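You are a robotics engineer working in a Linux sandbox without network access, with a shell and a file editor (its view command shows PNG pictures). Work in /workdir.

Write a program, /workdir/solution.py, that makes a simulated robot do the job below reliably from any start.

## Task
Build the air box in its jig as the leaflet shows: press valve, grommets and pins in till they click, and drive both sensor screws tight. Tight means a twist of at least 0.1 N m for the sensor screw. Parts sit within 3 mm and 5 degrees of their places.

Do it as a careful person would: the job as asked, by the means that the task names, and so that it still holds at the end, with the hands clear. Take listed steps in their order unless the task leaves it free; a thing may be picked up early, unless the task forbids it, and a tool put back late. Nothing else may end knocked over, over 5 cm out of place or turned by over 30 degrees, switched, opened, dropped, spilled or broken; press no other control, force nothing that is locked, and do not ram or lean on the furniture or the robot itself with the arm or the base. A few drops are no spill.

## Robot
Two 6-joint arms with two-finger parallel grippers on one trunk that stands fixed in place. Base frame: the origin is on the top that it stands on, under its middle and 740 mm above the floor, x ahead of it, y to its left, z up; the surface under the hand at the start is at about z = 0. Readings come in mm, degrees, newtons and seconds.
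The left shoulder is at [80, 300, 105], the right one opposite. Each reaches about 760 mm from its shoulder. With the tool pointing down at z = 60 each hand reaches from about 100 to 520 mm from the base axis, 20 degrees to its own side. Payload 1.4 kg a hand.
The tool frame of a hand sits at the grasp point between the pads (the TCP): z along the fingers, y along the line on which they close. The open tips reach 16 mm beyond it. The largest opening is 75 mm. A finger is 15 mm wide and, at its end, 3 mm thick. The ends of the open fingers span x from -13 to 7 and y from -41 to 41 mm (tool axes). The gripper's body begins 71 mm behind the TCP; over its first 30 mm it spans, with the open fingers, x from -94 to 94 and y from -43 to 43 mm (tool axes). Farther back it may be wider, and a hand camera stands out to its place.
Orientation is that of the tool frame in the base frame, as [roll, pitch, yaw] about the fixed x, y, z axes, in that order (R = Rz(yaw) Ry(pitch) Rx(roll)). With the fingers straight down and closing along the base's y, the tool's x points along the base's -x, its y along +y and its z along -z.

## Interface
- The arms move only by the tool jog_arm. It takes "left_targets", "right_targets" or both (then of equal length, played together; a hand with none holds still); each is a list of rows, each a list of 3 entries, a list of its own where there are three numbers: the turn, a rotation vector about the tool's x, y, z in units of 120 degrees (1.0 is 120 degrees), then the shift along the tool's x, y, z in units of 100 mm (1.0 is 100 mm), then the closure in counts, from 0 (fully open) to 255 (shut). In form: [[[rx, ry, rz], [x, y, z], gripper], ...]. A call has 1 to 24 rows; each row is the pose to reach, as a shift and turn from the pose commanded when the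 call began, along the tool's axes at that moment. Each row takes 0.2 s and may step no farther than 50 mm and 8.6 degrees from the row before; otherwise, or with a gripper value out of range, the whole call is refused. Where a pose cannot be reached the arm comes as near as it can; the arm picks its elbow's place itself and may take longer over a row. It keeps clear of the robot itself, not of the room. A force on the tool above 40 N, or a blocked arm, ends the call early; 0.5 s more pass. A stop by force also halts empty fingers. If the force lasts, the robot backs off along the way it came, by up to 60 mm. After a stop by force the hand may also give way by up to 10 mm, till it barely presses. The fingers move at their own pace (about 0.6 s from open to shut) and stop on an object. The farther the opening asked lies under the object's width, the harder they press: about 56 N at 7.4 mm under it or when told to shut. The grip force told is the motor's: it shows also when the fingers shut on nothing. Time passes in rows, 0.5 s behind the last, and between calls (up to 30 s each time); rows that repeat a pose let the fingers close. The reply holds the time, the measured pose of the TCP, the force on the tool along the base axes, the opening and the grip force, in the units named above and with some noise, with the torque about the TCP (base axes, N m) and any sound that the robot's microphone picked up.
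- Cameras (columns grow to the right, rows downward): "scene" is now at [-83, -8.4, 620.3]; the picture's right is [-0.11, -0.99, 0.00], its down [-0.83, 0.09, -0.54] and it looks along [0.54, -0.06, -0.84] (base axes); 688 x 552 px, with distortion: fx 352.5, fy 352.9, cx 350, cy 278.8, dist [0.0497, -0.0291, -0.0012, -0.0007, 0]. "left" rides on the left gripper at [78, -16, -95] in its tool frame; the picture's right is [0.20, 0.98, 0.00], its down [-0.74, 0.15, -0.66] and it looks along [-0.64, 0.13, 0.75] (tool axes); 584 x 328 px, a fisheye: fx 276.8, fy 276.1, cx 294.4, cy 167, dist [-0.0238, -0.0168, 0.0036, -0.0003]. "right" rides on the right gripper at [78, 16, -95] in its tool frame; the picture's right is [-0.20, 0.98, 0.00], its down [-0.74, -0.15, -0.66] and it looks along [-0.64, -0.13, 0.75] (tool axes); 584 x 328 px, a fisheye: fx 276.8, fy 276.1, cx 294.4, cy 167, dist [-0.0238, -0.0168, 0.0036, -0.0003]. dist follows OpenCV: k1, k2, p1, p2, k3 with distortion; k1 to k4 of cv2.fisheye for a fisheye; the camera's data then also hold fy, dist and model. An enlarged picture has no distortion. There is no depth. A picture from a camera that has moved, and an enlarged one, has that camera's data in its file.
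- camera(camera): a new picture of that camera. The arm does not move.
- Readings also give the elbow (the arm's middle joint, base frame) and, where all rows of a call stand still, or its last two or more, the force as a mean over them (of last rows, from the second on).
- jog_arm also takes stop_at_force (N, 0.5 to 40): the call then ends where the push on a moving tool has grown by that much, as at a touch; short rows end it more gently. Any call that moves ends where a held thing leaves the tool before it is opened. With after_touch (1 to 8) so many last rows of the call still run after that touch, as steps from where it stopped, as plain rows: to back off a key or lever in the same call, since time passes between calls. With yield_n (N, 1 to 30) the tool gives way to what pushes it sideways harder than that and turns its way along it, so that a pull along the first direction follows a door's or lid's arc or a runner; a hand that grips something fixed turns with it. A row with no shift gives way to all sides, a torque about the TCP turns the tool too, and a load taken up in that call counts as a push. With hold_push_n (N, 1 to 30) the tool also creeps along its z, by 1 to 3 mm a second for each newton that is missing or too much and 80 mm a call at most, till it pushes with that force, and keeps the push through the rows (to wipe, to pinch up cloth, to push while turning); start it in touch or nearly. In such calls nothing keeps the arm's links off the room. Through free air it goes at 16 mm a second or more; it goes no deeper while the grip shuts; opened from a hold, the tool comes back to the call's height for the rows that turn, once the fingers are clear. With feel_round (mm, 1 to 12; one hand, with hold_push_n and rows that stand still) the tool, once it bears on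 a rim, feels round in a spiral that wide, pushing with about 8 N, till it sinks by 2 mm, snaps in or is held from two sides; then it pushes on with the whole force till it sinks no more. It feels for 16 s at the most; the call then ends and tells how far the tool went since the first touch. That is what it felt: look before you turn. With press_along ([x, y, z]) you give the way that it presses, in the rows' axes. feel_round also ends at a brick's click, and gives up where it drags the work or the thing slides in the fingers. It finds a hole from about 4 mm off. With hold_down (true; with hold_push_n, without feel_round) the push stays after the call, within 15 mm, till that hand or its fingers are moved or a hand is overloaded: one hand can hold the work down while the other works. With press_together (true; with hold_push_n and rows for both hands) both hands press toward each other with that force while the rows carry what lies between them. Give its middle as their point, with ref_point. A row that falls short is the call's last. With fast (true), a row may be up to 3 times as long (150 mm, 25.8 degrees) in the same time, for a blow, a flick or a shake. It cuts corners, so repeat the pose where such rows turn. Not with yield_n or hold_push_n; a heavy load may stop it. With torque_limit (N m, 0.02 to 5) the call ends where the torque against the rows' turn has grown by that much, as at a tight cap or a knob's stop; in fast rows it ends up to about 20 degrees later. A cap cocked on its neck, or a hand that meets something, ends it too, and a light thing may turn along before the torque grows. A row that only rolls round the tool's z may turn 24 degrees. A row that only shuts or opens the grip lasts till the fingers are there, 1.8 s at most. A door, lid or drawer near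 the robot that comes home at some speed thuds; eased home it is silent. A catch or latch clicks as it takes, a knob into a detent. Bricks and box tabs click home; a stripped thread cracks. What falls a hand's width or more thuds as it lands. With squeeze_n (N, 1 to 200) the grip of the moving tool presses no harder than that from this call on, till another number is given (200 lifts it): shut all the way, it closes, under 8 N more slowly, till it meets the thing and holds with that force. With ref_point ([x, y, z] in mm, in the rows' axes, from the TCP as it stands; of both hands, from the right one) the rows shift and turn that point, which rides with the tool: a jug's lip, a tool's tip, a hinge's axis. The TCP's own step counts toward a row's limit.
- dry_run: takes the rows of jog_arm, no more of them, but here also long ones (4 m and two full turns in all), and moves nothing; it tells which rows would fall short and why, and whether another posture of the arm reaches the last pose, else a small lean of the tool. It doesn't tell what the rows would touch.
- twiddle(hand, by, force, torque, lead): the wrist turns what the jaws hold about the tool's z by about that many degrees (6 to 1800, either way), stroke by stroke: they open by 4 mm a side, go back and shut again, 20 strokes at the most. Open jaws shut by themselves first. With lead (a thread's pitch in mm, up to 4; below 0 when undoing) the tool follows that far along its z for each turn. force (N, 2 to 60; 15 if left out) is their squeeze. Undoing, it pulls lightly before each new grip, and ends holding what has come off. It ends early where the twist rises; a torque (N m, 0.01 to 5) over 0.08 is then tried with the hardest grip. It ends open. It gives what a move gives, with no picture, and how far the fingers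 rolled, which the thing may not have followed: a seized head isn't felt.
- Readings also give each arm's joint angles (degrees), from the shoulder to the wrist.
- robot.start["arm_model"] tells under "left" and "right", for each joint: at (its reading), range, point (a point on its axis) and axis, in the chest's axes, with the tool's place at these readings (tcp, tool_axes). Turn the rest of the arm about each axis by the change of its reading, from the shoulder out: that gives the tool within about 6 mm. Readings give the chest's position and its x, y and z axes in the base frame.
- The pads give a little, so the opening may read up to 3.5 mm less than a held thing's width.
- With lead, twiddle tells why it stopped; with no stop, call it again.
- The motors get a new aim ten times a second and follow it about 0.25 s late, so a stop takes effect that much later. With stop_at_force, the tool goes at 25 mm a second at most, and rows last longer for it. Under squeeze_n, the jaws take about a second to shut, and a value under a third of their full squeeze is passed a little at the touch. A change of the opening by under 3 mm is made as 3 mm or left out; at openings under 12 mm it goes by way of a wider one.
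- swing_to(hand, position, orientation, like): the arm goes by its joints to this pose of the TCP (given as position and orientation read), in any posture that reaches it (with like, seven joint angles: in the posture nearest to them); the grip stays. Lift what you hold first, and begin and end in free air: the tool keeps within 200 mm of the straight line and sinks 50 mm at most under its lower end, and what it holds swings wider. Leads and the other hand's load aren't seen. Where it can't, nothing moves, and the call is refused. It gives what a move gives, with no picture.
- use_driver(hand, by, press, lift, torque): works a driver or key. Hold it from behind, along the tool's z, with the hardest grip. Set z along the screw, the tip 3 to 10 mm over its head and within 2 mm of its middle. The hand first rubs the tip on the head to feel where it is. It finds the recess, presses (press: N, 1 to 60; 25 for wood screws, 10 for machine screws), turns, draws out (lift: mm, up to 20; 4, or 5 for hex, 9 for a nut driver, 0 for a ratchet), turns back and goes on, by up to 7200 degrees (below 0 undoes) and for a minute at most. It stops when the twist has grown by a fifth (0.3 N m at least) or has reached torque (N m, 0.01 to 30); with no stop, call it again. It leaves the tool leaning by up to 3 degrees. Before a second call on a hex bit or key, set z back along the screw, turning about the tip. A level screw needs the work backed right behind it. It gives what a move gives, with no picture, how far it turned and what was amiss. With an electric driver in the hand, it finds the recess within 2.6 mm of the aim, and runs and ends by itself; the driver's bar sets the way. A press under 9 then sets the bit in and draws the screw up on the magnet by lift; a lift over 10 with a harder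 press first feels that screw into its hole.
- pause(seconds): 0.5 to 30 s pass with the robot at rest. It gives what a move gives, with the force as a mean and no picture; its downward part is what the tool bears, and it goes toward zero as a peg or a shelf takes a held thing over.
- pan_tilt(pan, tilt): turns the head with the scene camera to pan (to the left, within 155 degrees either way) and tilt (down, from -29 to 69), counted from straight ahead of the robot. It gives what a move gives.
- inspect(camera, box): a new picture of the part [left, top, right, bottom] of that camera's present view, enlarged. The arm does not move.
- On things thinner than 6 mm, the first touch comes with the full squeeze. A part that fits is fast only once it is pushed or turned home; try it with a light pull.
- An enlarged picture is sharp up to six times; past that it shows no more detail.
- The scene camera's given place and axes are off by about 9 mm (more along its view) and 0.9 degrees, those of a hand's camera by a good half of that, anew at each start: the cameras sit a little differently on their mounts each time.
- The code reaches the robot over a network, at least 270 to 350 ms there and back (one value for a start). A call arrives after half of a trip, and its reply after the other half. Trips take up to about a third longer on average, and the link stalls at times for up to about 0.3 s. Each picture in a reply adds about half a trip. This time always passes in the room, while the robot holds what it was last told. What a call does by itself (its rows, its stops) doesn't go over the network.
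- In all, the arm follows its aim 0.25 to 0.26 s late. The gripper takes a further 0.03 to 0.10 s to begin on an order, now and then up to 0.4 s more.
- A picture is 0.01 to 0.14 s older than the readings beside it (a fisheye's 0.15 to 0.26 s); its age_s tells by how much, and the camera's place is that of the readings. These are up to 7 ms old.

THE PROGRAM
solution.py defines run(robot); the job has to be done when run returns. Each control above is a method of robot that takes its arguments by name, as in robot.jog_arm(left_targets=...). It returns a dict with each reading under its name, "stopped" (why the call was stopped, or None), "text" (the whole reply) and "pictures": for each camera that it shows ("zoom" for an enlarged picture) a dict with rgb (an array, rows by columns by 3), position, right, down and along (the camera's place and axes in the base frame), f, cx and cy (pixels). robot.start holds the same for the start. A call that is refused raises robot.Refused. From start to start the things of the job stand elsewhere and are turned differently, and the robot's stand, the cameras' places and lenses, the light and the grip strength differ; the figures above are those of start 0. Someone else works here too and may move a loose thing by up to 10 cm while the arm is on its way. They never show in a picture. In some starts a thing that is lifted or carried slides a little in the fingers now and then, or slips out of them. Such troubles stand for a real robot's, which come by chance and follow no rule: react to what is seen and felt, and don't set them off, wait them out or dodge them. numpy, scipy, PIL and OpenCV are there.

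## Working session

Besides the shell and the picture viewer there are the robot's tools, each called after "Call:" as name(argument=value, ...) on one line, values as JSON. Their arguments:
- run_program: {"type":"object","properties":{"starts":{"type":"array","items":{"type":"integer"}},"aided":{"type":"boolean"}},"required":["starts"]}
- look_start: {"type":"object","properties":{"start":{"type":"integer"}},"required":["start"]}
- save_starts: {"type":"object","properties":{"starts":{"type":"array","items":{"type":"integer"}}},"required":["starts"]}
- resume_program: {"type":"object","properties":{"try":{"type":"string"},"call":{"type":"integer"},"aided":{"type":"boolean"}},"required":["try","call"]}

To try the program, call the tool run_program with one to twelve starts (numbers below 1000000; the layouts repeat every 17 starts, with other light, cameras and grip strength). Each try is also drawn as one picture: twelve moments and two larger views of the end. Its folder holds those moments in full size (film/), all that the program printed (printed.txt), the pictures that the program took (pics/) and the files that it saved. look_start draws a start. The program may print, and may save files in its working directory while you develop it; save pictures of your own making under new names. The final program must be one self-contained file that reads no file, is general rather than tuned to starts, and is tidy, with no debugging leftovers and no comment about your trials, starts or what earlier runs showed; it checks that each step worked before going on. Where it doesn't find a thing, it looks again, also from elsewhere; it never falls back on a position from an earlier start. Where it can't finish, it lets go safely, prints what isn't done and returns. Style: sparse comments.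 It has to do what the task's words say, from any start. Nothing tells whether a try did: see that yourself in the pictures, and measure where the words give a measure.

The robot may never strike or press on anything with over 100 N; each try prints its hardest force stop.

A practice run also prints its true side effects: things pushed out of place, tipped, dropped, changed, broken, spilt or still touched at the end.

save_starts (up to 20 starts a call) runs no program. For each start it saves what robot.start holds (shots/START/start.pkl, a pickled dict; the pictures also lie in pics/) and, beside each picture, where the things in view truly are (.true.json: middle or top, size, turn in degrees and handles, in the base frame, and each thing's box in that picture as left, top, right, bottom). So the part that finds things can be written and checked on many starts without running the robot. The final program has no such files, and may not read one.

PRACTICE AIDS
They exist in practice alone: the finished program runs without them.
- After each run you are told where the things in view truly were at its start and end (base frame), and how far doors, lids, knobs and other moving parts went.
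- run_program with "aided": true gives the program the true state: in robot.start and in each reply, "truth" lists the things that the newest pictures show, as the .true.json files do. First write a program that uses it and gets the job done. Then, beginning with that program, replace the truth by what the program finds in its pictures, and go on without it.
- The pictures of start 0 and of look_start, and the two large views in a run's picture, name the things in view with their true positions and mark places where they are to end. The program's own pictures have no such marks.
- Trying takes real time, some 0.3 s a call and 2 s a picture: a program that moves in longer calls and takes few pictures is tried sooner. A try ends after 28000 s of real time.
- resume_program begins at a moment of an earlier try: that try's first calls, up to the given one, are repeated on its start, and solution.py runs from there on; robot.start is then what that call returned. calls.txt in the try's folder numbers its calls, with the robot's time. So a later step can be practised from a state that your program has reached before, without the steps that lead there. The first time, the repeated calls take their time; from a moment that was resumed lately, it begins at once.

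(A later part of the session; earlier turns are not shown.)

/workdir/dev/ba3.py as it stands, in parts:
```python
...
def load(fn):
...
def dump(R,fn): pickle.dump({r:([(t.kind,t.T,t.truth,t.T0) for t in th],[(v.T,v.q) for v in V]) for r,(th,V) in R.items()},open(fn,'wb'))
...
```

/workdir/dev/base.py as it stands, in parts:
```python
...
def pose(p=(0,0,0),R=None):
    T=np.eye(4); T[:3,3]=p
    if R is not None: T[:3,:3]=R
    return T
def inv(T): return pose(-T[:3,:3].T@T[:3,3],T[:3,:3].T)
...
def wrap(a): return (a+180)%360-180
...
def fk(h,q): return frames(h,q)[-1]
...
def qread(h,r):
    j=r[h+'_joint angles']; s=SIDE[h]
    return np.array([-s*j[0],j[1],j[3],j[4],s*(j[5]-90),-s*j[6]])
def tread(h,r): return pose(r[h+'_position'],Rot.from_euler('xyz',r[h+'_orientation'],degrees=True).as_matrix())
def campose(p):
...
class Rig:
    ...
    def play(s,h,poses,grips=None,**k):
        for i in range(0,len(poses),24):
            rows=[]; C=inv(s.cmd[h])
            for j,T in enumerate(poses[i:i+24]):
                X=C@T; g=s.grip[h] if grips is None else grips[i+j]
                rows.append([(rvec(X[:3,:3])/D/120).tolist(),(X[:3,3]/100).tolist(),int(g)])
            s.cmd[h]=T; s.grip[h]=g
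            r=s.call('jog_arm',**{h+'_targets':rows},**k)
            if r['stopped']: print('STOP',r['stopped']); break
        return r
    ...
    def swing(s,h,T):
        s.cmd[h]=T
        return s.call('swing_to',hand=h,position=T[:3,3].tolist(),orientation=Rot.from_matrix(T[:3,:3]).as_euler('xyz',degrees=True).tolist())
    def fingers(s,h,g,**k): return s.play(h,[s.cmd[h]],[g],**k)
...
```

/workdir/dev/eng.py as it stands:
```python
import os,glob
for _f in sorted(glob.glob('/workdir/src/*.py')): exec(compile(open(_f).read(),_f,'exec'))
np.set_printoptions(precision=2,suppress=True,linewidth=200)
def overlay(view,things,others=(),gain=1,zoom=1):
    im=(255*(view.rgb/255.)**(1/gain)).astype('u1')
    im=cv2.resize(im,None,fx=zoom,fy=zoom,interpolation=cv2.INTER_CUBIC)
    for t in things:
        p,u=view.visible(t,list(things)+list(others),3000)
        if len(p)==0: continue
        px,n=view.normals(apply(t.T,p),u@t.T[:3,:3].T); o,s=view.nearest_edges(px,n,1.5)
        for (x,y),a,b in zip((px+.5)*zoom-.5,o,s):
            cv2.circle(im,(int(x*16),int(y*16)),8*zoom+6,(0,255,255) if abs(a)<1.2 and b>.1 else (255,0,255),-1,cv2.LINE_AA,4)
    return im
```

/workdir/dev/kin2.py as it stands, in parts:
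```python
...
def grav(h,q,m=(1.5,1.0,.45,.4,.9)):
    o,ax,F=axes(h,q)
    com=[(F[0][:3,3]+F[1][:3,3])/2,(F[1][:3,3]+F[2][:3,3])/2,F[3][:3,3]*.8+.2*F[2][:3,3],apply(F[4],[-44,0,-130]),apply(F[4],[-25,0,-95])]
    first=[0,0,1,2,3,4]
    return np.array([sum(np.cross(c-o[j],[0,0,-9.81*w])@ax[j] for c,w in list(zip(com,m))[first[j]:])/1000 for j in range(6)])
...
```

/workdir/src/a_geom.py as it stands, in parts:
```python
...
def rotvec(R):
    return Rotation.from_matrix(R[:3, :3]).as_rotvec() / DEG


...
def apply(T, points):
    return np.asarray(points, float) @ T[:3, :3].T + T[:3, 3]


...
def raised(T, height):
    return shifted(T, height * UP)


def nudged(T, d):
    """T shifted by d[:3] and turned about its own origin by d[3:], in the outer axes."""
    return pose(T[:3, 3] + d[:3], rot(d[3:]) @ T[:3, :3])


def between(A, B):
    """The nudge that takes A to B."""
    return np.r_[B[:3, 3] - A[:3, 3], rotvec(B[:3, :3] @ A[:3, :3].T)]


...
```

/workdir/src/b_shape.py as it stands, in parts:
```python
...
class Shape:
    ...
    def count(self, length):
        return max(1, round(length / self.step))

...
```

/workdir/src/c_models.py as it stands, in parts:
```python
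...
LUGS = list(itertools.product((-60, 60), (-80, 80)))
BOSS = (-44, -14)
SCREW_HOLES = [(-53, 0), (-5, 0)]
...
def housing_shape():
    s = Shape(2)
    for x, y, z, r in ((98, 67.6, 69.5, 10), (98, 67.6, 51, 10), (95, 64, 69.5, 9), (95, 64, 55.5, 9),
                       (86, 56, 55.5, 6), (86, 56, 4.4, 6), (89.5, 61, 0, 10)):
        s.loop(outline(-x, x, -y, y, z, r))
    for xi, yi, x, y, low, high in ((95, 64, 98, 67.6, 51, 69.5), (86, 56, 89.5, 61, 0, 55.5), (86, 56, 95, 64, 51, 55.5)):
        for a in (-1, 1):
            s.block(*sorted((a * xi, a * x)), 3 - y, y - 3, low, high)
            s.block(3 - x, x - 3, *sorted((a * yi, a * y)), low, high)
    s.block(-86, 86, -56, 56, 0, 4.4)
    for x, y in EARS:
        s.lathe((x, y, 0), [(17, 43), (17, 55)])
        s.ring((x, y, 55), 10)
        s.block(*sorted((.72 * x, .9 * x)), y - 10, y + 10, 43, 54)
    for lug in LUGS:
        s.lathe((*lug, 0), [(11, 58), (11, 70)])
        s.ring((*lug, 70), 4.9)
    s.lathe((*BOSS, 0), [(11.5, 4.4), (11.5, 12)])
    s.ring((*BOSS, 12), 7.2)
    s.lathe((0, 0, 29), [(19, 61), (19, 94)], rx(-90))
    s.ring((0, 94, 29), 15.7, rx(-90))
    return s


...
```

View /workdir/pics/m.png

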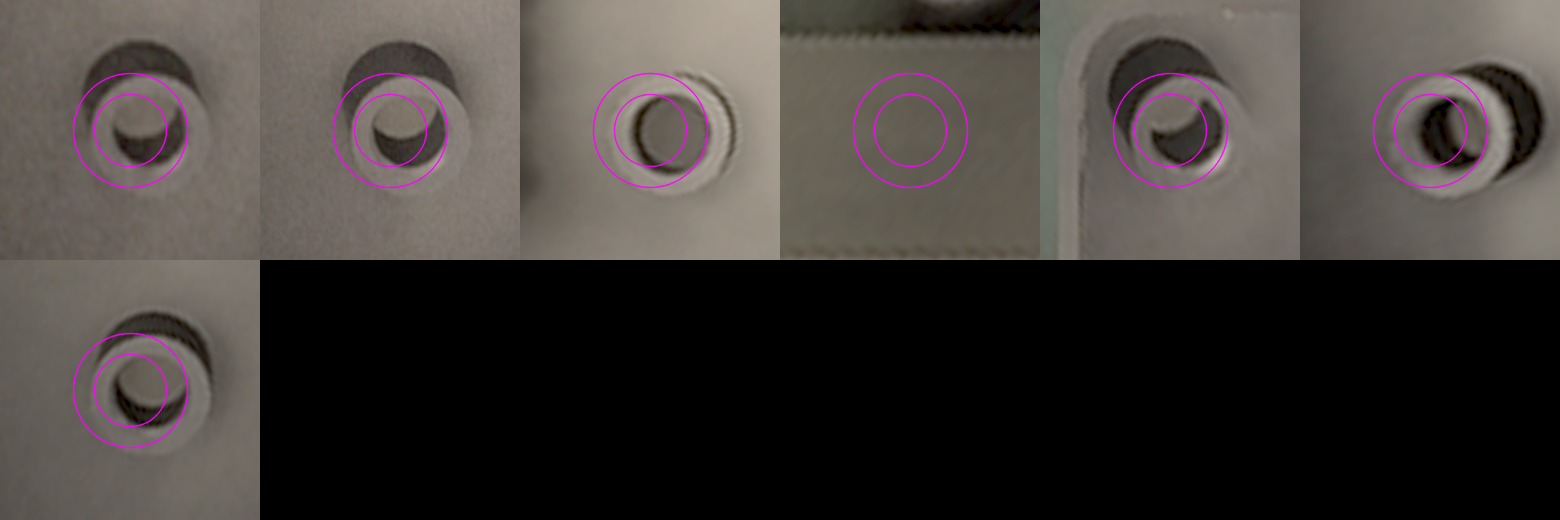

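```bash
cd /workdir && sed -i 's/^BOSS = (-44, -14)/BOSS = (-40, -14.6)/; s/\[(11.5, 4.4), (11.5, 12)\]/[(12, 4.4), (12, 12)]/; s/s.ring((\*BOSS, 12), 7.2)/s.ring((*BOSS, 12), 7.3)/' src/c_models.py && cat > src/e_arm.py <<'E'
# ---------------------------------------------------------------- the arms

LOW, HIGH = np.array([-148, -88, 2, -88, -88, -118.]), np.array([148, 118, 175, 88, 88, 118.])
FOREARM, TOOL = np.array([-60, 0, 245.]), np.array([44, 0, 166.3])
STIFFNESS = np.array([80, 80, 80, 10, 10, 10.])
FRICTION = np.array([.45, 1, 1, .65, .45, .55])
PLAY = np.array([.14, .05, .02, .05, .05, .05])
OPEN = 75.


def hinge(axis, angles, offset):
    """Poses that are shifted by offset and then turned about one of their axes."""
    T = np.zeros(np.shape(angles) + (4, 4))
    i, j = (axis + 1) % 3, (axis + 2) % 3
    T[..., axis, axis] = T[..., 3, 3] = 1
    T[..., i, i] = T[..., j, j] = np.cos(angles * DEG)
    T[..., j, i] = np.sin(angles * DEG)
    T[..., i, j] = -T[..., j, i]
    T[..., :3, 3] = offset
    return T


def links(side, q):
    """The frames at the six joints and at the tool, for any number of joint vectors."""
    a, b, c, d, e, f = np.moveaxis(np.asarray(q, float), -1, 0)
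    steps = [hinge(2, a, (60, 300 * side, 105.1)), hinge(1, b, (20, 0, 0)), hinge(1, c, (0, 0, 264)),
             hinge(1, d, FOREARM), hinge(0, -e, (0, 0, 74)), hinge(2, f, (0, 0, 0)), pose(TOOL)]
    return list(itertools.accumulate(steps, np.matmul))


def solve(side, T):
    """Joint angles for any number of tool poses; nan where out of reach."""
    R = T[..., :3, :3]
    wrist = T[..., :3, 3] - R @ TOOL - (60, 300 * side, 105.1)
    a = np.arctan2(wrist[..., 1], wrist[..., 0])
    cos, sin = np.cos(a)[..., None], np.sin(a)[..., None]
    ahead, across = cos * R[..., 0, :] + sin * R[..., 1, :], cos * R[..., 1, :] - sin * R[..., 0, :]
    e = np.arcsin(np.clip(across[..., 2], -1, 1))
    f = np.arctan2(across[..., 0], across[..., 1])
    pitch = np.arctan2(ahead[..., 2], R[..., 2, 2])
    r = np.hypot(wrist[..., 0], wrist[..., 1]) - 20 - 74 * np.sin(pitch)
    z = wrist[..., 2] - 74 * np.cos(pitch)
    length = norm(FOREARM)
    k = (r * r + z * z - 264 ** 2 - length ** 2) / (2 * 264 * length)
    bend = np.arccos(np.where(np.abs(k) < 1, k, np.nan))
    b = np.arctan2(r, z) - np.arctan2(length * np.sin(bend), 264 + length * k)
    c = bend - math.atan2(FOREARM[0], FOREARM[2])
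    return wrap(np.stack([a, b, c, pitch - b - c, e, f], -1) / DEG)


def leeway(q):
    """How far the joints are from their stops and the elbow from being straight."""
    room = np.minimum(np.minimum(q - LOW, HIGH - q).min(-1), np.minimum(q[..., 2] - 22, 82 - np.abs(q[..., 4])))
    return np.nan_to_num(room, nan=-99.)


def jacobian(frames, point):
    """The nudge of a point on the tool for a degree at each joint."""
    axes = np.stack([sign * F[..., :3, k] for F, k, sign in zip(frames, (2, 1, 1, 1, 0, 2), (1, 1, 1, 1, -1, 1))], -2)
    arms = np.stack([point - F[..., :3, 3] for F in frames[:6]], -2)
    return np.swapaxes(np.concatenate([np.cross(axes, arms) * DEG, axes], -1), -1, -2)


def wind_up(side, q, force, point):
    """How far beyond q the joints must be sent for a point of the tool to push with this force."""
    return force @ jacobian(links(side, q), point)[..., :3, :] / (1000 * DEG * DEG * STIFFNESS)


def carried(lever):
    """Turns a nudge about one point into the same nudge about a point this far off."""
    M = np.eye(6)
    M[:3, 3:] = np.cross(np.eye(3), lever).T * DEG
    return M


def holding_torques(frames):
    masses = [(1.5, 2, (0, 0, 0)), (1., 2, FOREARM / 2), (.45, 3, (0, 0, 10)), (.4, 5, (0, 0, 35)), (.9, 6, (-25, 0, -95))]
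    torques = np.zeros(6)
    for k, (mass, link, point) in enumerate(masses):
        point = (frames[1][:3, 3] + frames[2][:3, 3]) / 2 if k == 0 else apply(frames[link], point)
        torques[:k + 2] -= (9.81e-3 * mass / DEG * jacobian(frames, point)[2])[:k + 2]
    return torques


class Stopped(Exception):
    """A move ended early."""


class Arm:
    """One arm: its readings, a filter for where it truly is, and moves that allow for its soft joints.

    The filter holds joint offsets, give under the arm's weight, a nudge of the base, a nudge of the tool
    in its own axes, and what is left over near the present posture.
    """
    OFFSETS, GIVE, BASE, MOUNT, LOCAL = slice(0, 6), slice(6, 10), slice(10, 16), slice(16, 22), slice(22, 28)
    LEFT_OVER = np.array([.7, .7, .7, .15, .15, .15])

    def __init__(self, robot, name):
        self.robot, self.name, self.side = robot, name, 1 if name == 'left' else -1
        self.x = np.zeros(28)
        self.x[self.GIVE] = .06, .03, .22, .3
        self.P = np.diag(np.square(np.r_[.7, .5, .5, 2, 2.5, 2.5, .06, .06, .15, .2, 7, 7, 2, .4, .6, .7,
                                         1.2, .6, 1.2, .5, .5, .5, self.LEFT_OVER]))
        axes = np.array([[.2035 * self.side, .979, 0], [-.739, .154 * self.side, -.656], [-.6425, .133 * self.side, .7546]])
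        self.eye = pose((78, -16 * self.side, -95.3), Rotation.from_matrix(axes.T).as_matrix())
        self.q, self.way, self.slack = None, np.zeros(6), np.zeros(6)
        self.held, self.calibrated, self.in_step = None, False, False
        self.opening, self.sounds = OPEN, ''
        self.read(robot.start)
        self.aim = self.q.copy()

    def read(self, reply):
        j = reply[self.name + '_joint angles']
        T = pose(reply[self.name + '_position'],
                 Rotation.from_euler('xyz', reply[self.name + '_orientation'], degrees=True).as_matrix())
        q = np.array([-self.side * j[0], j[1], j[3], j[4], self.side * (j[5] - 90), -self.side * j[6]])
        frames = links(self.side, q)
        J = jacobian(frames, T[:3, 3]) / np.array([[.1]] * 3 + [[.05]] * 3)
        q = q + np.linalg.solve(J.T @ J + 400 * np.eye(6), J.T @ (between(frames[-1], T) / ([.1] * 3 + [.05] * 3)))
        if self.q is not None:
            self.way = np.clip(self.way + (q - self.q) / .15, -1, 1)
            keep = np.ones(28)
            keep[self.LOCAL] = math.exp(-norm((q - self.q) * [2, 2, 2, 1, 1, .5]) / 120)
            self.x *= keep
            self.P *= np.outer(keep, keep)
            self.P[self.LOCAL, self.LOCAL] += np.diag(self.LEFT_OVER ** 2 * (1 - keep[-1] ** 2))
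        self.q, self.width = q, reply[self.name + '_width']
        self.force = np.array(reply[self.name + '_contact_force'])

    def model(self, q, way=0.):
        """The true tool pose at these readings, and how it changes with the filter's state."""
        torques = holding_torques(links(self.side, q))[1:5]
        frames = links(self.side, q + self.x[self.OFFSETS] + np.r_[0, self.x[self.GIVE] * torques, 0] - PLAY * way)
        foot = pose(frames[0][:3, 3])
        T = nudged(foot, self.x[self.BASE]) @ inv(foot) @ frames[-1] @ nudged(np.eye(4), self.x[self.MOUNT])
        J = jacobian(frames, frames[-1][:3, 3])
        return nudged(T, self.x[self.LOCAL]), np.hstack(
            [J, J[:, 1:5] * torques, carried(T[:3, 3] - foot[:3, 3]), np.kron(np.eye(2), T[:3, :3]), np.eye(6)])

    @property
    def T(self):
        return self.model(self.q, self.way)[0]

    @property
    def offsets(self):
        """About what must be added to the readings to give the joints' true angles."""
        return self.x[self.OFFSETS] + np.r_[0, self.x[self.GIVE] * (5, 4, .3, 0), 0]

    def joints(self, T, way=0.):
        """The readings at which the tool is truly at T."""
        true = solve(self.side, T)
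        q = true - self.offsets
        for _ in range(3):
            if np.isnan(q).any():
                break
            q = q + true - solve(self.side, self.model(q, way)[0])
        return q

    def camera(self):
        """The camera's pose, its covariance, and how it changes with the filter's state."""
        T, J = self.model(self.q, self.way)
        J = carried(T[:3, :3] @ self.eye[:3, 3]) @ J
        return T @ self.eye, J @ self.P @ J.T, J

    def learn(self, seen, cov):
        """Takes in a camera pose that was fitted with camera() as its prior."""
        T, prior, J = self.camera()
        gain = self.P @ J.T @ np.linalg.inv(prior)
        self.x += gain @ between(T, seen)
        self.P += gain @ (cov - prior) @ gain.T

    def call(self, control, **arguments):
        reply = getattr(self.robot, control)(**arguments)
        self.read(reply)
        self.sounds += ''.join(line for line in reply['text'].splitlines() if line.startswith('sound'))
        if reply['stopped']:
            self.aim, self.slack, self.in_step = self.q.copy(), np.zeros(6), False
            raise Stopped(reply['stopped'])

    def play(self, aims, openings=None, **options):
        """Sends the joints through these aims, one for each row, with more rows where a step is too long."""
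        rows, last = [], self.aim
        for aim, opening in zip(aims, openings or [self.opening] * len(aims)):
            aim = np.clip(aim, LOW + .3, HIGH - .3)
            for n in itertools.count(1):
                path = np.linspace(last, aim, n + 1)
                poses = links(self.side, path)[-1]
                if all(norm(d[:3]) < 46 and norm(d[3:]) < 8.3 for d in map(between, poses, poses[1:])):
                    break
            rows += [(q, T, opening) for q, T in zip(path[1:], poses[1:])]
            last = aim
        for first in range(0, len(rows), 24):
            back, part = inv(links(self.side, self.aim)[-1]), rows[first:first + 24]
            targets = [[(rotvec(back @ T) / 120).tolist(), ((back @ T)[:3, 3] / 100).tolist(),
                        int(round(255 * (1 - np.clip(opening / OPEN, 0, 1))))] for _, T, opening in part]
            self.aim, _, self.opening = part[-1]
            self.call('jog_arm', **{self.name + '_targets': targets}, **options)

    def swing(self, q):
        """A move to a pose given outright, which also tells again what the motors' aim is."""
        T = links(self.side, q)[-1]
        self.aim, self.slack, self.in_step = q.copy(), np.zeros(6), True
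        self.call('swing_to', hand=self.name, position=T[:3, 3].tolist(),
                  orientation=Rotation.from_matrix(T[:3, :3]).as_euler('xyz', degrees=True).tolist())

    def fingers(self, opening, **options):
        self.play([self.aim], [opening], **options)

    def steer(self, path, rest=1, free=True, extra=0., opening=None):
        """Follows joint readings in a row each, aiming ahead of them by as much as friction holds them back."""
        before, path = self.q, np.array(path)
        ways = np.clip((path - np.vstack([before, path[:-1]])) / .04, -1, 1)
        ways = np.where(np.abs(path[-1] - before) > .06, np.where(np.abs(ways) < 1, np.sign(path[-1] - before), ways), ways / 2)
        aims = list(path + ways * FRICTION + self.slack + extra)
        aims += aims[-1:] * rest
        self.play(aims, None if opening is None else [opening] * len(aims))
        if free:
            lag = self.aim - self.q - extra - ways[-1] * FRICTION
            slid = (np.abs(ways[-1]) == 1) & ((self.q - before) * ways[-1] > .05)
            stuck = (np.abs(ways[-1]) == 1) & ~slid
            self.slack = np.where(slid, lag, self.slack + stuck * ways[-1] * .12)

    def line(self, T, step=12., **options):
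        """A straight move of the tool, from where it is."""
        start, d = self.T, between(self.T, T)
        n = math.ceil(max(norm(d[:3]) / step, norm(d[3:]) / 6, 1))
        way = np.clip((self.joints(T) - self.q) / .15 + self.way, -1, 1)
        path = [self.joints(nudged(start, d * k / n), way) for k in range(1, n + 1)]
        if np.isnan(path).any():
            raise Stopped('out of reach')
        self.steer(path, **options)

    def settle(self, T, point=None, within=.4, tries=5):
        """Brings a point of the tool to its place at T with as few joints as will do; gives what it is still off by."""
        point = np.array([1, 0, 12.]) if point is None else point
        weights = np.array([1, 1, 1, .4, .4, .4])
        for attempt in range(tries + 1):
            here = self.T @ pose(point)
            d = between(here, T @ pose(point))
            if attempt == tries or norm(d[:3]) < within and norm(d[3:]) < 1.2:
                return norm(d[:3])
            J = jacobian(links(self.side, self.q + self.offsets), here[:3, 3]) * weights[:, None]
            options = []
            for used in ([0, 1, 2], [1, 2], [0, 1], [0], [1], [0, 1, 2, 3], list(range(6))):
                step = np.zeros(6)
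                step[used] = np.linalg.lstsq(J[:, used], d * weights, rcond=None)[0]
                options.append((norm(J @ step - d * weights) + .06 * len(used), step))
            step = min(options, key=lambda o: o[0])[1]
            self.steer([self.q + step + PLAY * (np.sign(step) - self.way) * (np.abs(step) > .03)])
E
cat > dev/rec.py <<'E'
import pickle,time
class Rec:
    """records calls"""
    def __init__(s,robot): s.robot=robot; s.start=robot.start; s.Refused=robot.Refused; s.log=[]; s.last=robot.start
    def __getattr__(s,n):
        def f(**k):
            r=getattr(s.robot,n)(**k); s.last=r
            s.log.append((n,k,{a:b for a,b in r.items() if a!='pictures'},{c:{a:b for a,b in p.items() if a!='rgb'} for c,p in r.get('pictures',{}).items()}))
            return r
        return f
    def save(s): pickle.dump(s.log,open('rec.pkl','wb'))
E
cat > solution.py <<'E'
import sys; sys.path.insert(0,'/workdir/dev')
from eng import *
from rec import Rec
def run(robot):
    robot=Rec(robot); a=Arm(robot,'right'); rng=np.random.default_rng(0)
    a.swing(a.q+[0,-10,0,0,0,0])
    print(robot.last['text'])
    out=open('o.txt','w')
    for k in range(7):
        while True:
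            T=pose(rng.uniform([200,-300,140],[420,0,170]),rz(rng.uniform(-60,100))@ry(180+rng.uniform(-45,35)))
            q=a.joints(T)
            if leeway(q)>8 and leeway(a.joints(raised(T,-25)))>5: break
        a.play([q,q,q])
        print('far',between(a.T,T),file=out)
        for i in range(5):
            e=a.settle(T,tries=1,within=.25); print('   ',round(e,2),between(a.T,T),a.slack,file=out)
            if e<.25: break
        for dz in (-3,-6,-9,-20):
            a.line(raised(T,dz),step=4); print(' down',dz,between(a.T,raised(T,dz)),file=out)
    robot.save()
E
python3 -c "
import sys; sys.path.insert(0,'dev')
from eng import *
import base
q=np.array([20,10,100,50,20,30.]); print(abs(links(-1,q)[-1]-base.fk('right',q)).max(), solve(-1,links(-1,q)[-1]))
import kin2; print(kin2.grav('right',q),holding_torques(links(-1,q)))
print(carried(np.array([100,0,0.]))@[0,0,0,0,0,1])
"
```

```text
0.0 [ 20.  10. 100.  50.  20.  30.]Traceback (most recent call last):
  File "<string>", line 6, in <module>
    import kin2; print(kin2.grav('right',q),holding_torques(links(-1,q)))
    ^^^^^^^^^^^
  File "/workdir/dev/kin2.py", line 5, in <module>
    K=pickle.load(open('kin.pkl','rb'))
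                  ~~~~^^^^^^^^^^^^^^^^
FileNotFoundError: [Errno 2] No such file or directory: 'kin.pkl'
```

```bash
cd /workdir/dev && python3 -c "
from eng import *
import base
q=np.array([20,10,100,50,20,30.])
import kin2; print(kin2.grav('right',q),holding_torques(links(-1,q)))
print(carried(np.array([100,0,0.]))@[0,0,0,0,0,1])
"
```

```text
[ 0.    7.62  6.05  0.51 -0.32 -0.08] [ 0.    7.55  5.97  0.44 -0.32 -0.08]
[0.   1.75 0.   0.   0.   1.  ]
```

Call:
run_program(starts=[0,10])

```text
start 0: the program ran to its end; ended at 110 s after 71 calls; force stops 0; side effects: none; picture: runs/008_start0/film.png
truly, at the start (base frame, mm): compact housing middle [482.0, 195.0, 35.0], turned -90.0 degrees; panel filter middle [528.0, -109.0, 29.0], turned -89.0 degrees; compact cover middle [487.0, -422.0, 39.0], turned -98.0 degrees; plug-in sensor middle [190.0, -193.0, 24.0], turned -86.0 degrees; drain valve middle [319.0, -26.0, 21.0], turned -154.0 degrees; mount grommet middle [475.0, -13.0, 11.0], turned 75.0 degrees; mount grommet middle [89.0, 7.0, 11.0], turned -38.0 degrees; mount grommet middle [109.0, 159.0, 11.0], turned 82.0 degrees; locking pin middle [279.0, 29.0, 20.0], turned 41.0 degrees; locking pin middle [230.0, 165.0, 8.0], turned 93.0 degrees; locking pin middle [329.0, 382.0, 8.0], turned 110.0 degrees; locking pin middle [370.0, 110.0, 8.0], turned 27.0 degrees; sensor screw middle [460.0, -265.0, 4.0], turned 12.0 degrees; stubby screwdriver middle [296.0, -455.0, 66.0], turned -87.0 degrees; notebook middle [700.0, 400.0, 7.0], turned -81.0 degrees; leaflet middle [742.0, -65.0, 133.0], turned -93.0 degrees
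truly, at the end (base frame, mm): compact housing middle [482.0, 195.0, 35.0], turned -90.0 degrees; panel filter middle [528.0, -109.0, 29.0], turned -89.0 degrees; compact cover middle [487.0, -422.0, 39.0], turned -98.0 degrees; plug-in sensor middle [190.0, -193.0, 24.0], turned -86.0 degrees; drain valve middle [319.0, -26.0, 21.0], turned -154.0 degrees; mount grommet middle [475.0, -13.0, 11.0], turned 75.0 degrees; mount grommet middle [89.0, 7.0, 11.0], turned -38.0 degrees; mount grommet middle [109.0, 159.0, 11.0], turned 82.0 degrees; locking pin middle [279.0, 29.0, 20.0], turned 41.0 degrees; locking pin middle [230.0, 165.0, 8.0], turned 93.0 degrees; locking pin middle [329.0, 382.0, 8.0], turned 110.0 degrees; locking pin middle [370.0, 110.0, 8.0], turned 27.0 degrees; sensor screw middle [460.0, -265.0, 4.0], turned 12.0 degrees; sensor screw middle [173.0, -413.0, 4.0], turned -73.0 degrees; stubby screwdriver middle [296.0, -455.0, 66.0], turned -87.0 degrees; notebook middle [700.0, 400.0, 7.0], turned -81.0 degrees
time_s: 1.0
left_position: [398.3, 293.9, 117.5]
left_orientation: [-179.4, -0.1, -179.9]
left_contact_force: [-0.7, -0.4, -0.6]
left_moment: [0.01, -0.01, 0.04]
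left_width: 75.1
left_gripper_force: 0.0
left_joint angles: [0.6, 24.8, 0.0, 76.0, 79.3, 89.4, 0.8]
left_elbow: [191.0, 299.0, 345.0]
right_position: [390.4, -294.2, 176.1]
right_orientation: [179.1, 8.9, 179.7]
right_contact_force: [-2.2, 0.6, -1.2]
right_moment: [0.01, -0.17, 0.0]
right_width: 75.1
right_gripper_force: 0.1
right_joint angles: [0.5, 15.9, 0.0, 73.8, 81.4, 89.2, 0.8]
right_elbow: [152.1, -299.0, 359.0]
chest position: [-0.0, 0.0, 105.2]
chest axes: [[1.0, 0.0, 0.0001], [0.0, 1.0, 0.0], [-0.0001, 0.0, 1.0]]
head pan, tilt: [-6.3, 57.1]

start 10: the program ran to its end; ended at 101 s after 69 calls; force stops 0; side effects: none; picture: runs/008_start10/film.png
truly, at the start (base frame, mm): compact housing middle [464.0, 220.0, 35.0], turned -92.0 degrees; panel filter middle [527.0, -58.0, 29.0], turned -180.0 degrees; compact cover middle [506.0, -460.0, 39.0], turned -165.0 degrees; plug-in sensor middle [299.0, -159.0, 36.0], turned 6.0 degrees; drain valve middle [288.0, -91.0, 21.0], turned 94.0 degrees; mount grommet middle [321.0, 409.0, 11.0], turned 59.0 degrees; mount grommet middle [379.0, -2.0, 23.0], turned -74.0 degrees; mount grommet middle [226.0, 58.0, 11.0], turned 172.0 degrees; locking pin middle [223.0, 344.0, 8.0], turned -147.0 degrees; locking pin middle [222.0, 220.0, 8.0], turned -18.0 degrees; locking pin middle [200.0, 257.0, 8.0], turned 96.0 degrees; locking pin middle [274.0, 334.0, 8.0], turned -16.0 degrees; sensor screw middle [111.0, -7.0, 4.0], turned 100.0 degrees; sensor screw middle [431.0, -288.0, 4.0], turned 133.0 degrees; stubby screwdriver middle [296.0, -455.0, 66.0], turned -87.0 degrees; notebook middle [700.0, 400.0, 7.0], turned -81.0 degrees
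truly, at the end (base frame, mm): compact housing middle [464.0, 220.0, 35.0], turned -92.0 degrees; panel filter middle [527.0, -58.0, 29.0], turned -180.0 degrees; compact cover middle [506.0, -460.0, 39.0], turned -165.0 degrees; plug-in sensor middle [299.0, -159.0, 36.0], turned 6.0 degrees; drain valve middle [288.0, -91.0, 21.0], turned 94.0 degrees; mount grommet middle [321.0, 409.0, 11.0], turned 59.0 degrees; mount grommet middle [379.0, -2.0, 23.0], turned -74.0 degrees; mount grommet middle [226.0, 58.0, 11.0], turned 172.0 degrees; locking pin middle [223.0, 344.0, 8.0], turned -147.0 degrees; locking pin middle [222.0, 220.0, 8.0], turned -18.0 degrees; locking pin middle [200.0, 257.0, 8.0], turned 96.0 degrees; locking pin middle [274.0, 334.0, 8.0], turned -16.0 degrees; sensor screw middle [111.0, -7.0, 4.0], turned 100.0 degrees; sensor screw middle [431.0, -288.0, 4.0], turned 133.0 degrees; stubby screwdriver middle [296.0, -455.0, 66.0], turned -87.0 degrees; notebook middle [700.0, 400.0, 7.0], turned -81.0 degrees
time_s: 1.0
left_position: [397.6, 293.9, 107.5]
left_orientation: [-179.3, -0.2, -179.8]
left_contact_force: [-0.4, -0.6, 0.3]
left_moment: [-0.03, -0.02, -0.02]
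left_width: 75.0
left_gripper_force: 0.2
left_joint angles: [0.6, 24.7, 0.0, 78.5, 77.0, 89.3, 0.8]
left_elbow: [190.0, 299.1, 345.2]
right_position: [392.0, -294.4, 177.0]
right_orientation: [179.4, 8.3, 179.9]
right_contact_force: [-2.7, -0.3, -2.4]
right_moment: [0.04, -0.17, 0.01]
right_width: 75.0
right_gripper_force: 0.3
right_joint angles: [0.6, 16.9, 0.0, 72.3, 82.5, 89.5, 0.7]
right_elbow: [156.9, -299.2, 358.0]
chest position: [0.0, -0.1, 105.0]
chest axes: [[1.0, 0.0, 0.0001], [0.0, 1.0, 0.0], [-0.0001, 0.0, 1.0]]
head pan, tilt: [1.7, 56.1]
```

```bash
cd /workdir && cut -c1-110 runs/008_start0/o.txt | head -64
```

```text
far [-0.34 -1.63  4.23  0.58 -1.26 -0.5 ]
    3.04 [ 0.83 -0.79  2.77  0.22 -0.76 -0.17] [ 0.05 -0.56  0.01 -0.04 -0.49  0.19]
    2.1 [-0.58  1.06 -1.69 -0.18  0.47 -0.07] [ 0.05 -0.11  0.01 -0.04 -0.23  0.31]
    1.04 [ 0.28  0.13 -1.01 -0.07  0.42 -0.22] [ 0.02  0.13 -0.11 -0.04 -0.23  0.31]
    1.85 [-0.09 -0.33  1.83  0.37  0.08 -0.23] [ 0.02 -0.23 -0.11 -0.04 -0.23  0.31]
    1.23 [-0.06 -0.25  1.21  0.26  0.16 -0.22] [ 0.02 -0.5  -0.11 -0.04 -0.23  0.31]
 down -3 [ 0.33  1.56 -0.73  0.03  0.21  0.34]
 down -6 [ 0.36 -0.34  0.27 -0.07  0.22 -0.02]
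 down -9 [-0.9   1.47  1.14  0.16 -0.01  0.09]
 down -20 [ 0.34 -1.28 -2.82 -0.27 -0.07  0.06]
far [1.79 0.18 0.55 0.38 0.77 0.73]
    2.54 [-1.51  1.77  0.84  0.06  0.47  0.27] [ 0.2   0.3  -0.73  0.43  0.33 -0.14]
    1.87 [ 0.66 -1.8   0.14  0.33 -0.18 -0.57] [-0.14  0.01 -0.41  0.1   0.33 -0.14]
    1.97 [-0.88  1.72  0.02  0.27 -0.12  0.15] [ 0.24  0.01 -0.41  0.1   0.33 -0.14]
    1.9 [ 0.68 -1.82  0.04  0.25 -0.15 -0.56] [-0.09  0.01 -0.41  0.1   0.33 -0.14]
    0.52 [-0.34  0.35  0.03  0.27 -0.12 -0.07] [-0.01  0.01 -0.41  0.1   0.33 -0.14]
 down -3 [ 0.52 -0.72  1.98  0.   -0.36 -0.06]
 down -6 [-0.75  0.12  0.31 -0.06  0.06  0.1 ]
 down -9 [ 0.35 -0.48 -0.5  -0.05 -0.   -0.09]
 down -20 [ 0.07  1.07 -1.66 -0.02  0.01  0.2 ]
far [-6.55 -0.19 -0.26  0.32  0.82  1.28]
    2.68 [ 0.04 -1.05 -2.47 -0.    0.61 -0.24] [-0.42  0.05  0.07 -0.16  0.52 -0.32]
    4.57 [ 0.03  2.1   3.93  0.83 -0.57  0.36] [-0.03 -0.35 -0.43 -0.16  0.52 -0.32]
    6.41 [ 2.68 -2.6  -5.23 -0.53  1.12 -0.78] [-0.73  0.71 -0.26 -0.16  0.52 -0.32]
    5.24 [-1.6   0.63  4.94  0.93 -0.84  0.38] [-0.46 -0.41 -0.33 -0.16  0.52 -0.32]
    5.19 [ 1.02 -1.33 -4.9  -0.46  1.04 -0.33] [-0.77  0.43 -0.02 -0.16  0.52 -0.32]
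 down -3 [-3.65  1.8   4.08  0.21 -0.84  0.52]
 down -6 [ 1.92 -1.02 -2.61 -0.61  0.42 -0.46]
 down -9 [ 0.84  1.55  2.44  0.42 -0.59  0.41]
 down -20 [ 0.22 -1.36 -2.35 -0.36  0.37 -0.09]
far [ 8.98 -1.17  2.14 -0.17 -1.02 -1.5 ]
    2.53 [-0.88  1.8   1.57 -0.09 -0.15  0.11] [ 0.38  0.06 -0.37  0.09 -0.45  0.16]
    2.64 [ 0.68 -2.23  1.15 -0.1  -0.04 -0.86] [-0.13 -0.21 -0.37  0.09 -0.45  0.16]
    2.79 [-0.68  2.66 -0.52 -0.15  0.31  0.1 ] [ 0.38 -0.11 -0.37  0.09 -0.45  0.16]
    2.89 [ 0.9  -2.65  0.55 -0.06  0.11 -0.97] [-0.2  -0.23 -0.37  0.09 -0.45  0.16]
    1.12 [-0.38  1.04 -0.21 -0.12  0.26 -0.18] [ 0.02 -0.23 -0.37  0.09 -0.45  0.16]
 down -3 [ 0.11 -1.43  0.56  0.04  0.14  0.19]
 down -6 [0.05 0.55 0.12 0.06 0.08 0.24]
 down -9 [-0.64  0.03 -1.38  0.07  0.23 -0.21]
 down -20 [ 0.47  2.75 -0.09  0.15 -0.09  0.27]
far [ 4.12 -3.04 -0.28 -0.89  0.21 -1.32]
    0.96 [-0.39 -0.53 -0.62 -0.64 -0.19 -0.21] [ 0.43 -0.02 -0.2   0.02 -0.58  0.24]
    3.24 [ 1.78 -2.03  1.83  0.39 -0.25 -0.35] [-0.17 -0.06 -0.62 -0.03 -0.23  0.02]
    3.26 [-1.98 -0.07 -2.46  0.22  0.65  0.15] [-0.12 -0.06 -0.04 -0.03 -0.23  0.02]
    1.52 [ 0.71  0.52  1.19  0.44 -0.11  0.11] [-0.06 -0.06 -0.27 -0.03 -0.23  0.02]
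    1.8 [-0.81 -0.99 -1.23  0.28  0.39 -0.06] [-0.16 -0.06  0.02 -0.03 -0.23  0.02]
 down -3 [ 0.79  1.33  1.16  0.41 -0.22  0.23]
 down -6 [0.3  0.84 0.04 0.27 0.13 0.05]
 down -9 [-0.68  1.73  1.   -0.07 -0.01  0.38]
 down -20 [-1.38 -1.08 -2.   -0.09  0.17 -0.19]
far [-3.74 -3.85 -0.04 -0.68 -0.84 -0.31]
    1.82 [ 0.76  0.85  1.38 -0.35 -0.45 -0.44] [ 0.47  0.41 -0.49  0.52 -0.65  0.71]
    2.76 [ 0.2  -2.81 -0.11  0.45 -0.52 -0.13] [ 0.16 -0.68  0.39 -0.11 -0.83  0.43]
    3.07 [ 1.53  2.76 -0.31 -0.45  0.49  0.05] [ 0.07  0.52 -0.42  0.06 -0.64  0.25]
    4.74 [-0.45 -4.51  1.41  0.27  0.14 -0.42] [-0.53 -0.59  0.04  0.06 -0.64  0.25]
    3.49 [ 0.67  3.07 -1.39  0.    0.29  0.49] [-0.21 -0.   -0.03 -0.38 -0.64  0.25]
 down -3 [ 0.55 -0.45  3.12  0.74 -0.15  0.13]
 down -6 [-0.86  2.8  -4.71 -1.42  1.07  0.93]
 down -9 [-2.71 -2.97  1.9   0.85 -0.14 -0.17]
 down -20 [-0.27  2.08 -2.3  -0.22  0.41  0.  ]
far [ 9.01  2.82  5.2   1.   -1.33  0.49]
    4.2 [-0.12  1.62  3.8   0.38 -0.5   0.24] [ 0.26 -0.3  -0.46  0.02  0.33 -0.08]
    4.79 [-0.79 -1.39 -4.36 -0.4   1.21 -0.28] [ 0.06  0.52 -0.26  0.34  0.2   0.04]
    6.63 [ 2.45  0.88  5.9   0.27 -1.33  0.02] [ 0.08 -0.07 -0.98  0.28  0.2   0.04]
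```

```bash
cd /workdir && cat > solution.py <<'E'
import sys; sys.path.insert(0,'/workdir/dev')
from eng import *
from rec import Rec
import pickle
def run(robot):
    robot=Rec(robot); a=Arm(robot,'right'); rng=np.random.default_rng(0)
    a.swing(a.q+[0,-10,0,0,0,0]); L=[]
    q0=np.array([30,5,90,55,10,20.]); a.play([q0,q0,q0])
    def go(d,tag,rows=1):
        a.play([a.aim+d]*rows); L.append((tag,a.aim.copy(),a.q.copy(),robot.last['time_s']))
    go(0,'s')
    for sg,n in ((1,26),(-1,26),(1,20)):
        for k in range(n): go(sg*.15,'stair')
    for k in range(3): go(0,'creep',5)
    for k in range(8):
        go(1.0*(1 if k<4 else -1),'one'); go(0,'creep')
    for k in range(6):
        s=1 if k%2 else -1
        a.play(list(np.linspace(a.aim,a.aim+s*4,9)[1:])); go(0,'ramp'); go(0,'creep')
    pickle.dump(L,open('L.pkl','wb'))
E
cat > dev/pl.py <<'E'
import pickle,sys,numpy as np,cv2
ims=[]
for run in sys.argv[1:]:
    L=pickle.load(open(f'/workdir/runs/{run}/L.pkl','rb')); A=np.array([l[1] for l in L]); Q=np.array([l[2] for l in L]); row=[]
    for j in range(6):
        im=np.full((420,300,3),255,'u1')
        for g in np.arange(-1.5,1.6,.5): cv2.line(im,(0,int(210-g*130)),(300,int(210-g*130)),(200,200,200) if g else (0,0,0))
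        q=Q[:,j]-Q[:,j].mean(); e=A[:,j]-Q[:,j]; P=np.c_[150+q*55,210-e*130].astype(int)
        for k in range(len(L)):
            c={'s':(0,0,0),'stair':(255,0,0),'creep':(0,160,0),'one':(0,0,255),'ramp':(255,0,255)}[L[k][0]]
            cv2.circle(im,tuple(P[k]),2,c,-1)
            if k and L[k][0] in('stair','creep'): cv2.line(im,tuple(P[k-1]),tuple(P[k]),c)
        row.append(im)
    ims.append(np.hstack(row))
cv2.imwrite('/workdir/pics/m.png',np.vstack(ims))
E
```

```text
(no output)
```

Call:
run_program(starts=[0,10])

```text
start 0: the program ran to its end; ended at 138 s after 112 calls; force stops 0; side effects: none; picture: runs/009_start0/film.png
truly, at the start (base frame, mm): compact housing middle [482.0, 195.0, 35.0], turned -90.0 degrees; panel filter middle [528.0, -109.0, 29.0], turned -89.0 degrees; compact cover middle [487.0, -422.0, 39.0], turned -98.0 degrees; plug-in sensor middle [190.0, -193.0, 24.0], turned -86.0 degrees; drain valve middle [319.0, -26.0, 21.0], turned -154.0 degrees; mount grommet middle [475.0, -13.0, 11.0], turned 75.0 degrees; mount grommet middle [89.0, 7.0, 11.0], turned -38.0 degrees; mount grommet middle [109.0, 159.0, 11.0], turned 82.0 degrees; locking pin middle [279.0, 29.0, 20.0], turned 41.0 degrees; locking pin middle [230.0, 165.0, 8.0], turned 93.0 degrees; locking pin middle [329.0, 382.0, 8.0], turned 110.0 degrees; locking pin middle [370.0, 110.0, 8.0], turned 27.0 degrees; sensor screw middle [460.0, -265.0, 4.0], turned 12.0 degrees; stubby screwdriver middle [296.0, -455.0, 66.0], turned -87.0 degrees; notebook middle [700.0, 400.0, 7.0], turned -81.0 degrees; leaflet middle [742.0, -65.0, 133.0], turned -93.0 degrees
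truly, at the end (base frame, mm): compact housing middle [482.0, 195.0, 35.0], turned -90.0 degrees; panel filter middle [528.0, -109.0, 29.0], turned -89.0 degrees; compact cover middle [487.0, -422.0, 39.0], turned -98.0 degrees; plug-in sensor middle [190.0, -193.0, 24.0], turned -86.0 degrees; drain valve middle [319.0, -26.0, 21.0], turned -154.0 degrees; mount grommet middle [475.0, -13.0, 11.0], turned 75.0 degrees; mount grommet middle [89.0, 7.0, 11.0], turned -38.0 degrees; mount grommet middle [109.0, 159.0, 11.0], turned 82.0 degrees; locking pin middle [279.0, 29.0, 20.0], turned 41.0 degrees; locking pin middle [230.0, 165.0, 8.0], turned 93.0 degrees; locking pin middle [329.0, 382.0, 8.0], turned 110.0 degrees; locking pin middle [370.0, 110.0, 8.0], turned 27.0 degrees; sensor screw middle [460.0, -265.0, 4.0], turned 12.0 degrees; notebook middle [700.0, 400.0, 7.0], turned -81.0 degrees; stubby screwdriver middle [296.0, -455.0, 66.0], turned -87.0 degrees; leaflet middle [742.0, -65.0, 133.0], turned -93.0 degrees

start 10: the program ran to its end; ended at 131 s after 112 calls; force stops 0; side effects: none; picture: runs/009_start10/film.png
truly, at the start (base frame, mm): compact housing middle [464.0, 220.0, 35.0], turned -92.0 degrees; panel filter middle [527.0, -58.0, 29.0], turned -180.0 degrees; compact cover middle [506.0, -460.0, 39.0], turned -165.0 degrees; plug-in sensor middle [299.0, -159.0, 36.0], turned 6.0 degrees; drain valve middle [288.0, -91.0, 21.0], turned 94.0 degrees; mount grommet middle [321.0, 409.0, 11.0], turned 59.0 degrees; mount grommet middle [379.0, -2.0, 23.0], turned -74.0 degrees; mount grommet middle [226.0, 58.0, 11.0], turned 172.0 degrees; locking pin middle [223.0, 344.0, 8.0], turned -147.0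 degrees; locking pin middle [222.0, 220.0, 8.0], turned -18.0 degrees; locking pin middle [200.0, 257.0, 8.0], turned 96.0 degrees; locking pin middle [274.0, 334.0, 8.0], turned -16.0 degrees; sensor screw middle [111.0, -7.0, 4.0], turned 100.0 degrees; sensor screw middle [431.0, -288.0, 4.0], turned 133.0 degrees; stubby screwdriver middle [296.0, -455.0, 66.0], turned -87.0 degrees; notebook middle [700.0, 400.0, 7.0], turned -81.0 degrees
truly, at the end (base frame, mm): compact housing middle [464.0, 220.0, 35.0], turned -92.0 degrees; panel filter middle [527.0, -58.0, 29.0], turned -180.0 degrees; compact cover middle [506.0, -460.0, 39.0], turned -165.0 degrees; plug-in sensor middle [299.0, -159.0, 36.0], turned 6.0 degrees; drain valve middle [288.0, -91.0, 21.0], turned 94.0 degrees; mount grommet middle [321.0, 409.0, 11.0], turned 59.0 degrees; mount grommet middle [379.0, -2.0, 23.0], turned -74.0 degrees; mount grommet middle [226.0, 58.0, 11.0], turned 172.0 degrees; locking pin middle [223.0, 344.0, 8.0], turned -147.0 degrees; locking pin middle [222.0, 220.0, 8.0], turned -18.0 degrees; locking pin middle [200.0, 257.0, 8.0], turned 96.0 degrees; locking pin middle [274.0, 334.0, 8.0], turned -16.0 degrees; sensor screw middle [111.0, -7.0, 4.0], turned 100.0 degrees; sensor screw middle [431.0, -288.0, 4.0], turned 133.0 degrees; notebook middle [700.0, 400.0, 7.0], turned -81.0 degrees; stubby screwdriver middle [296.0, -455.0, 66.0], turned -87.0 degrees
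```

```bash
cd /workdir && python3 dev/pl.py 009_start0 009_start10
```

```text
(no output)
```

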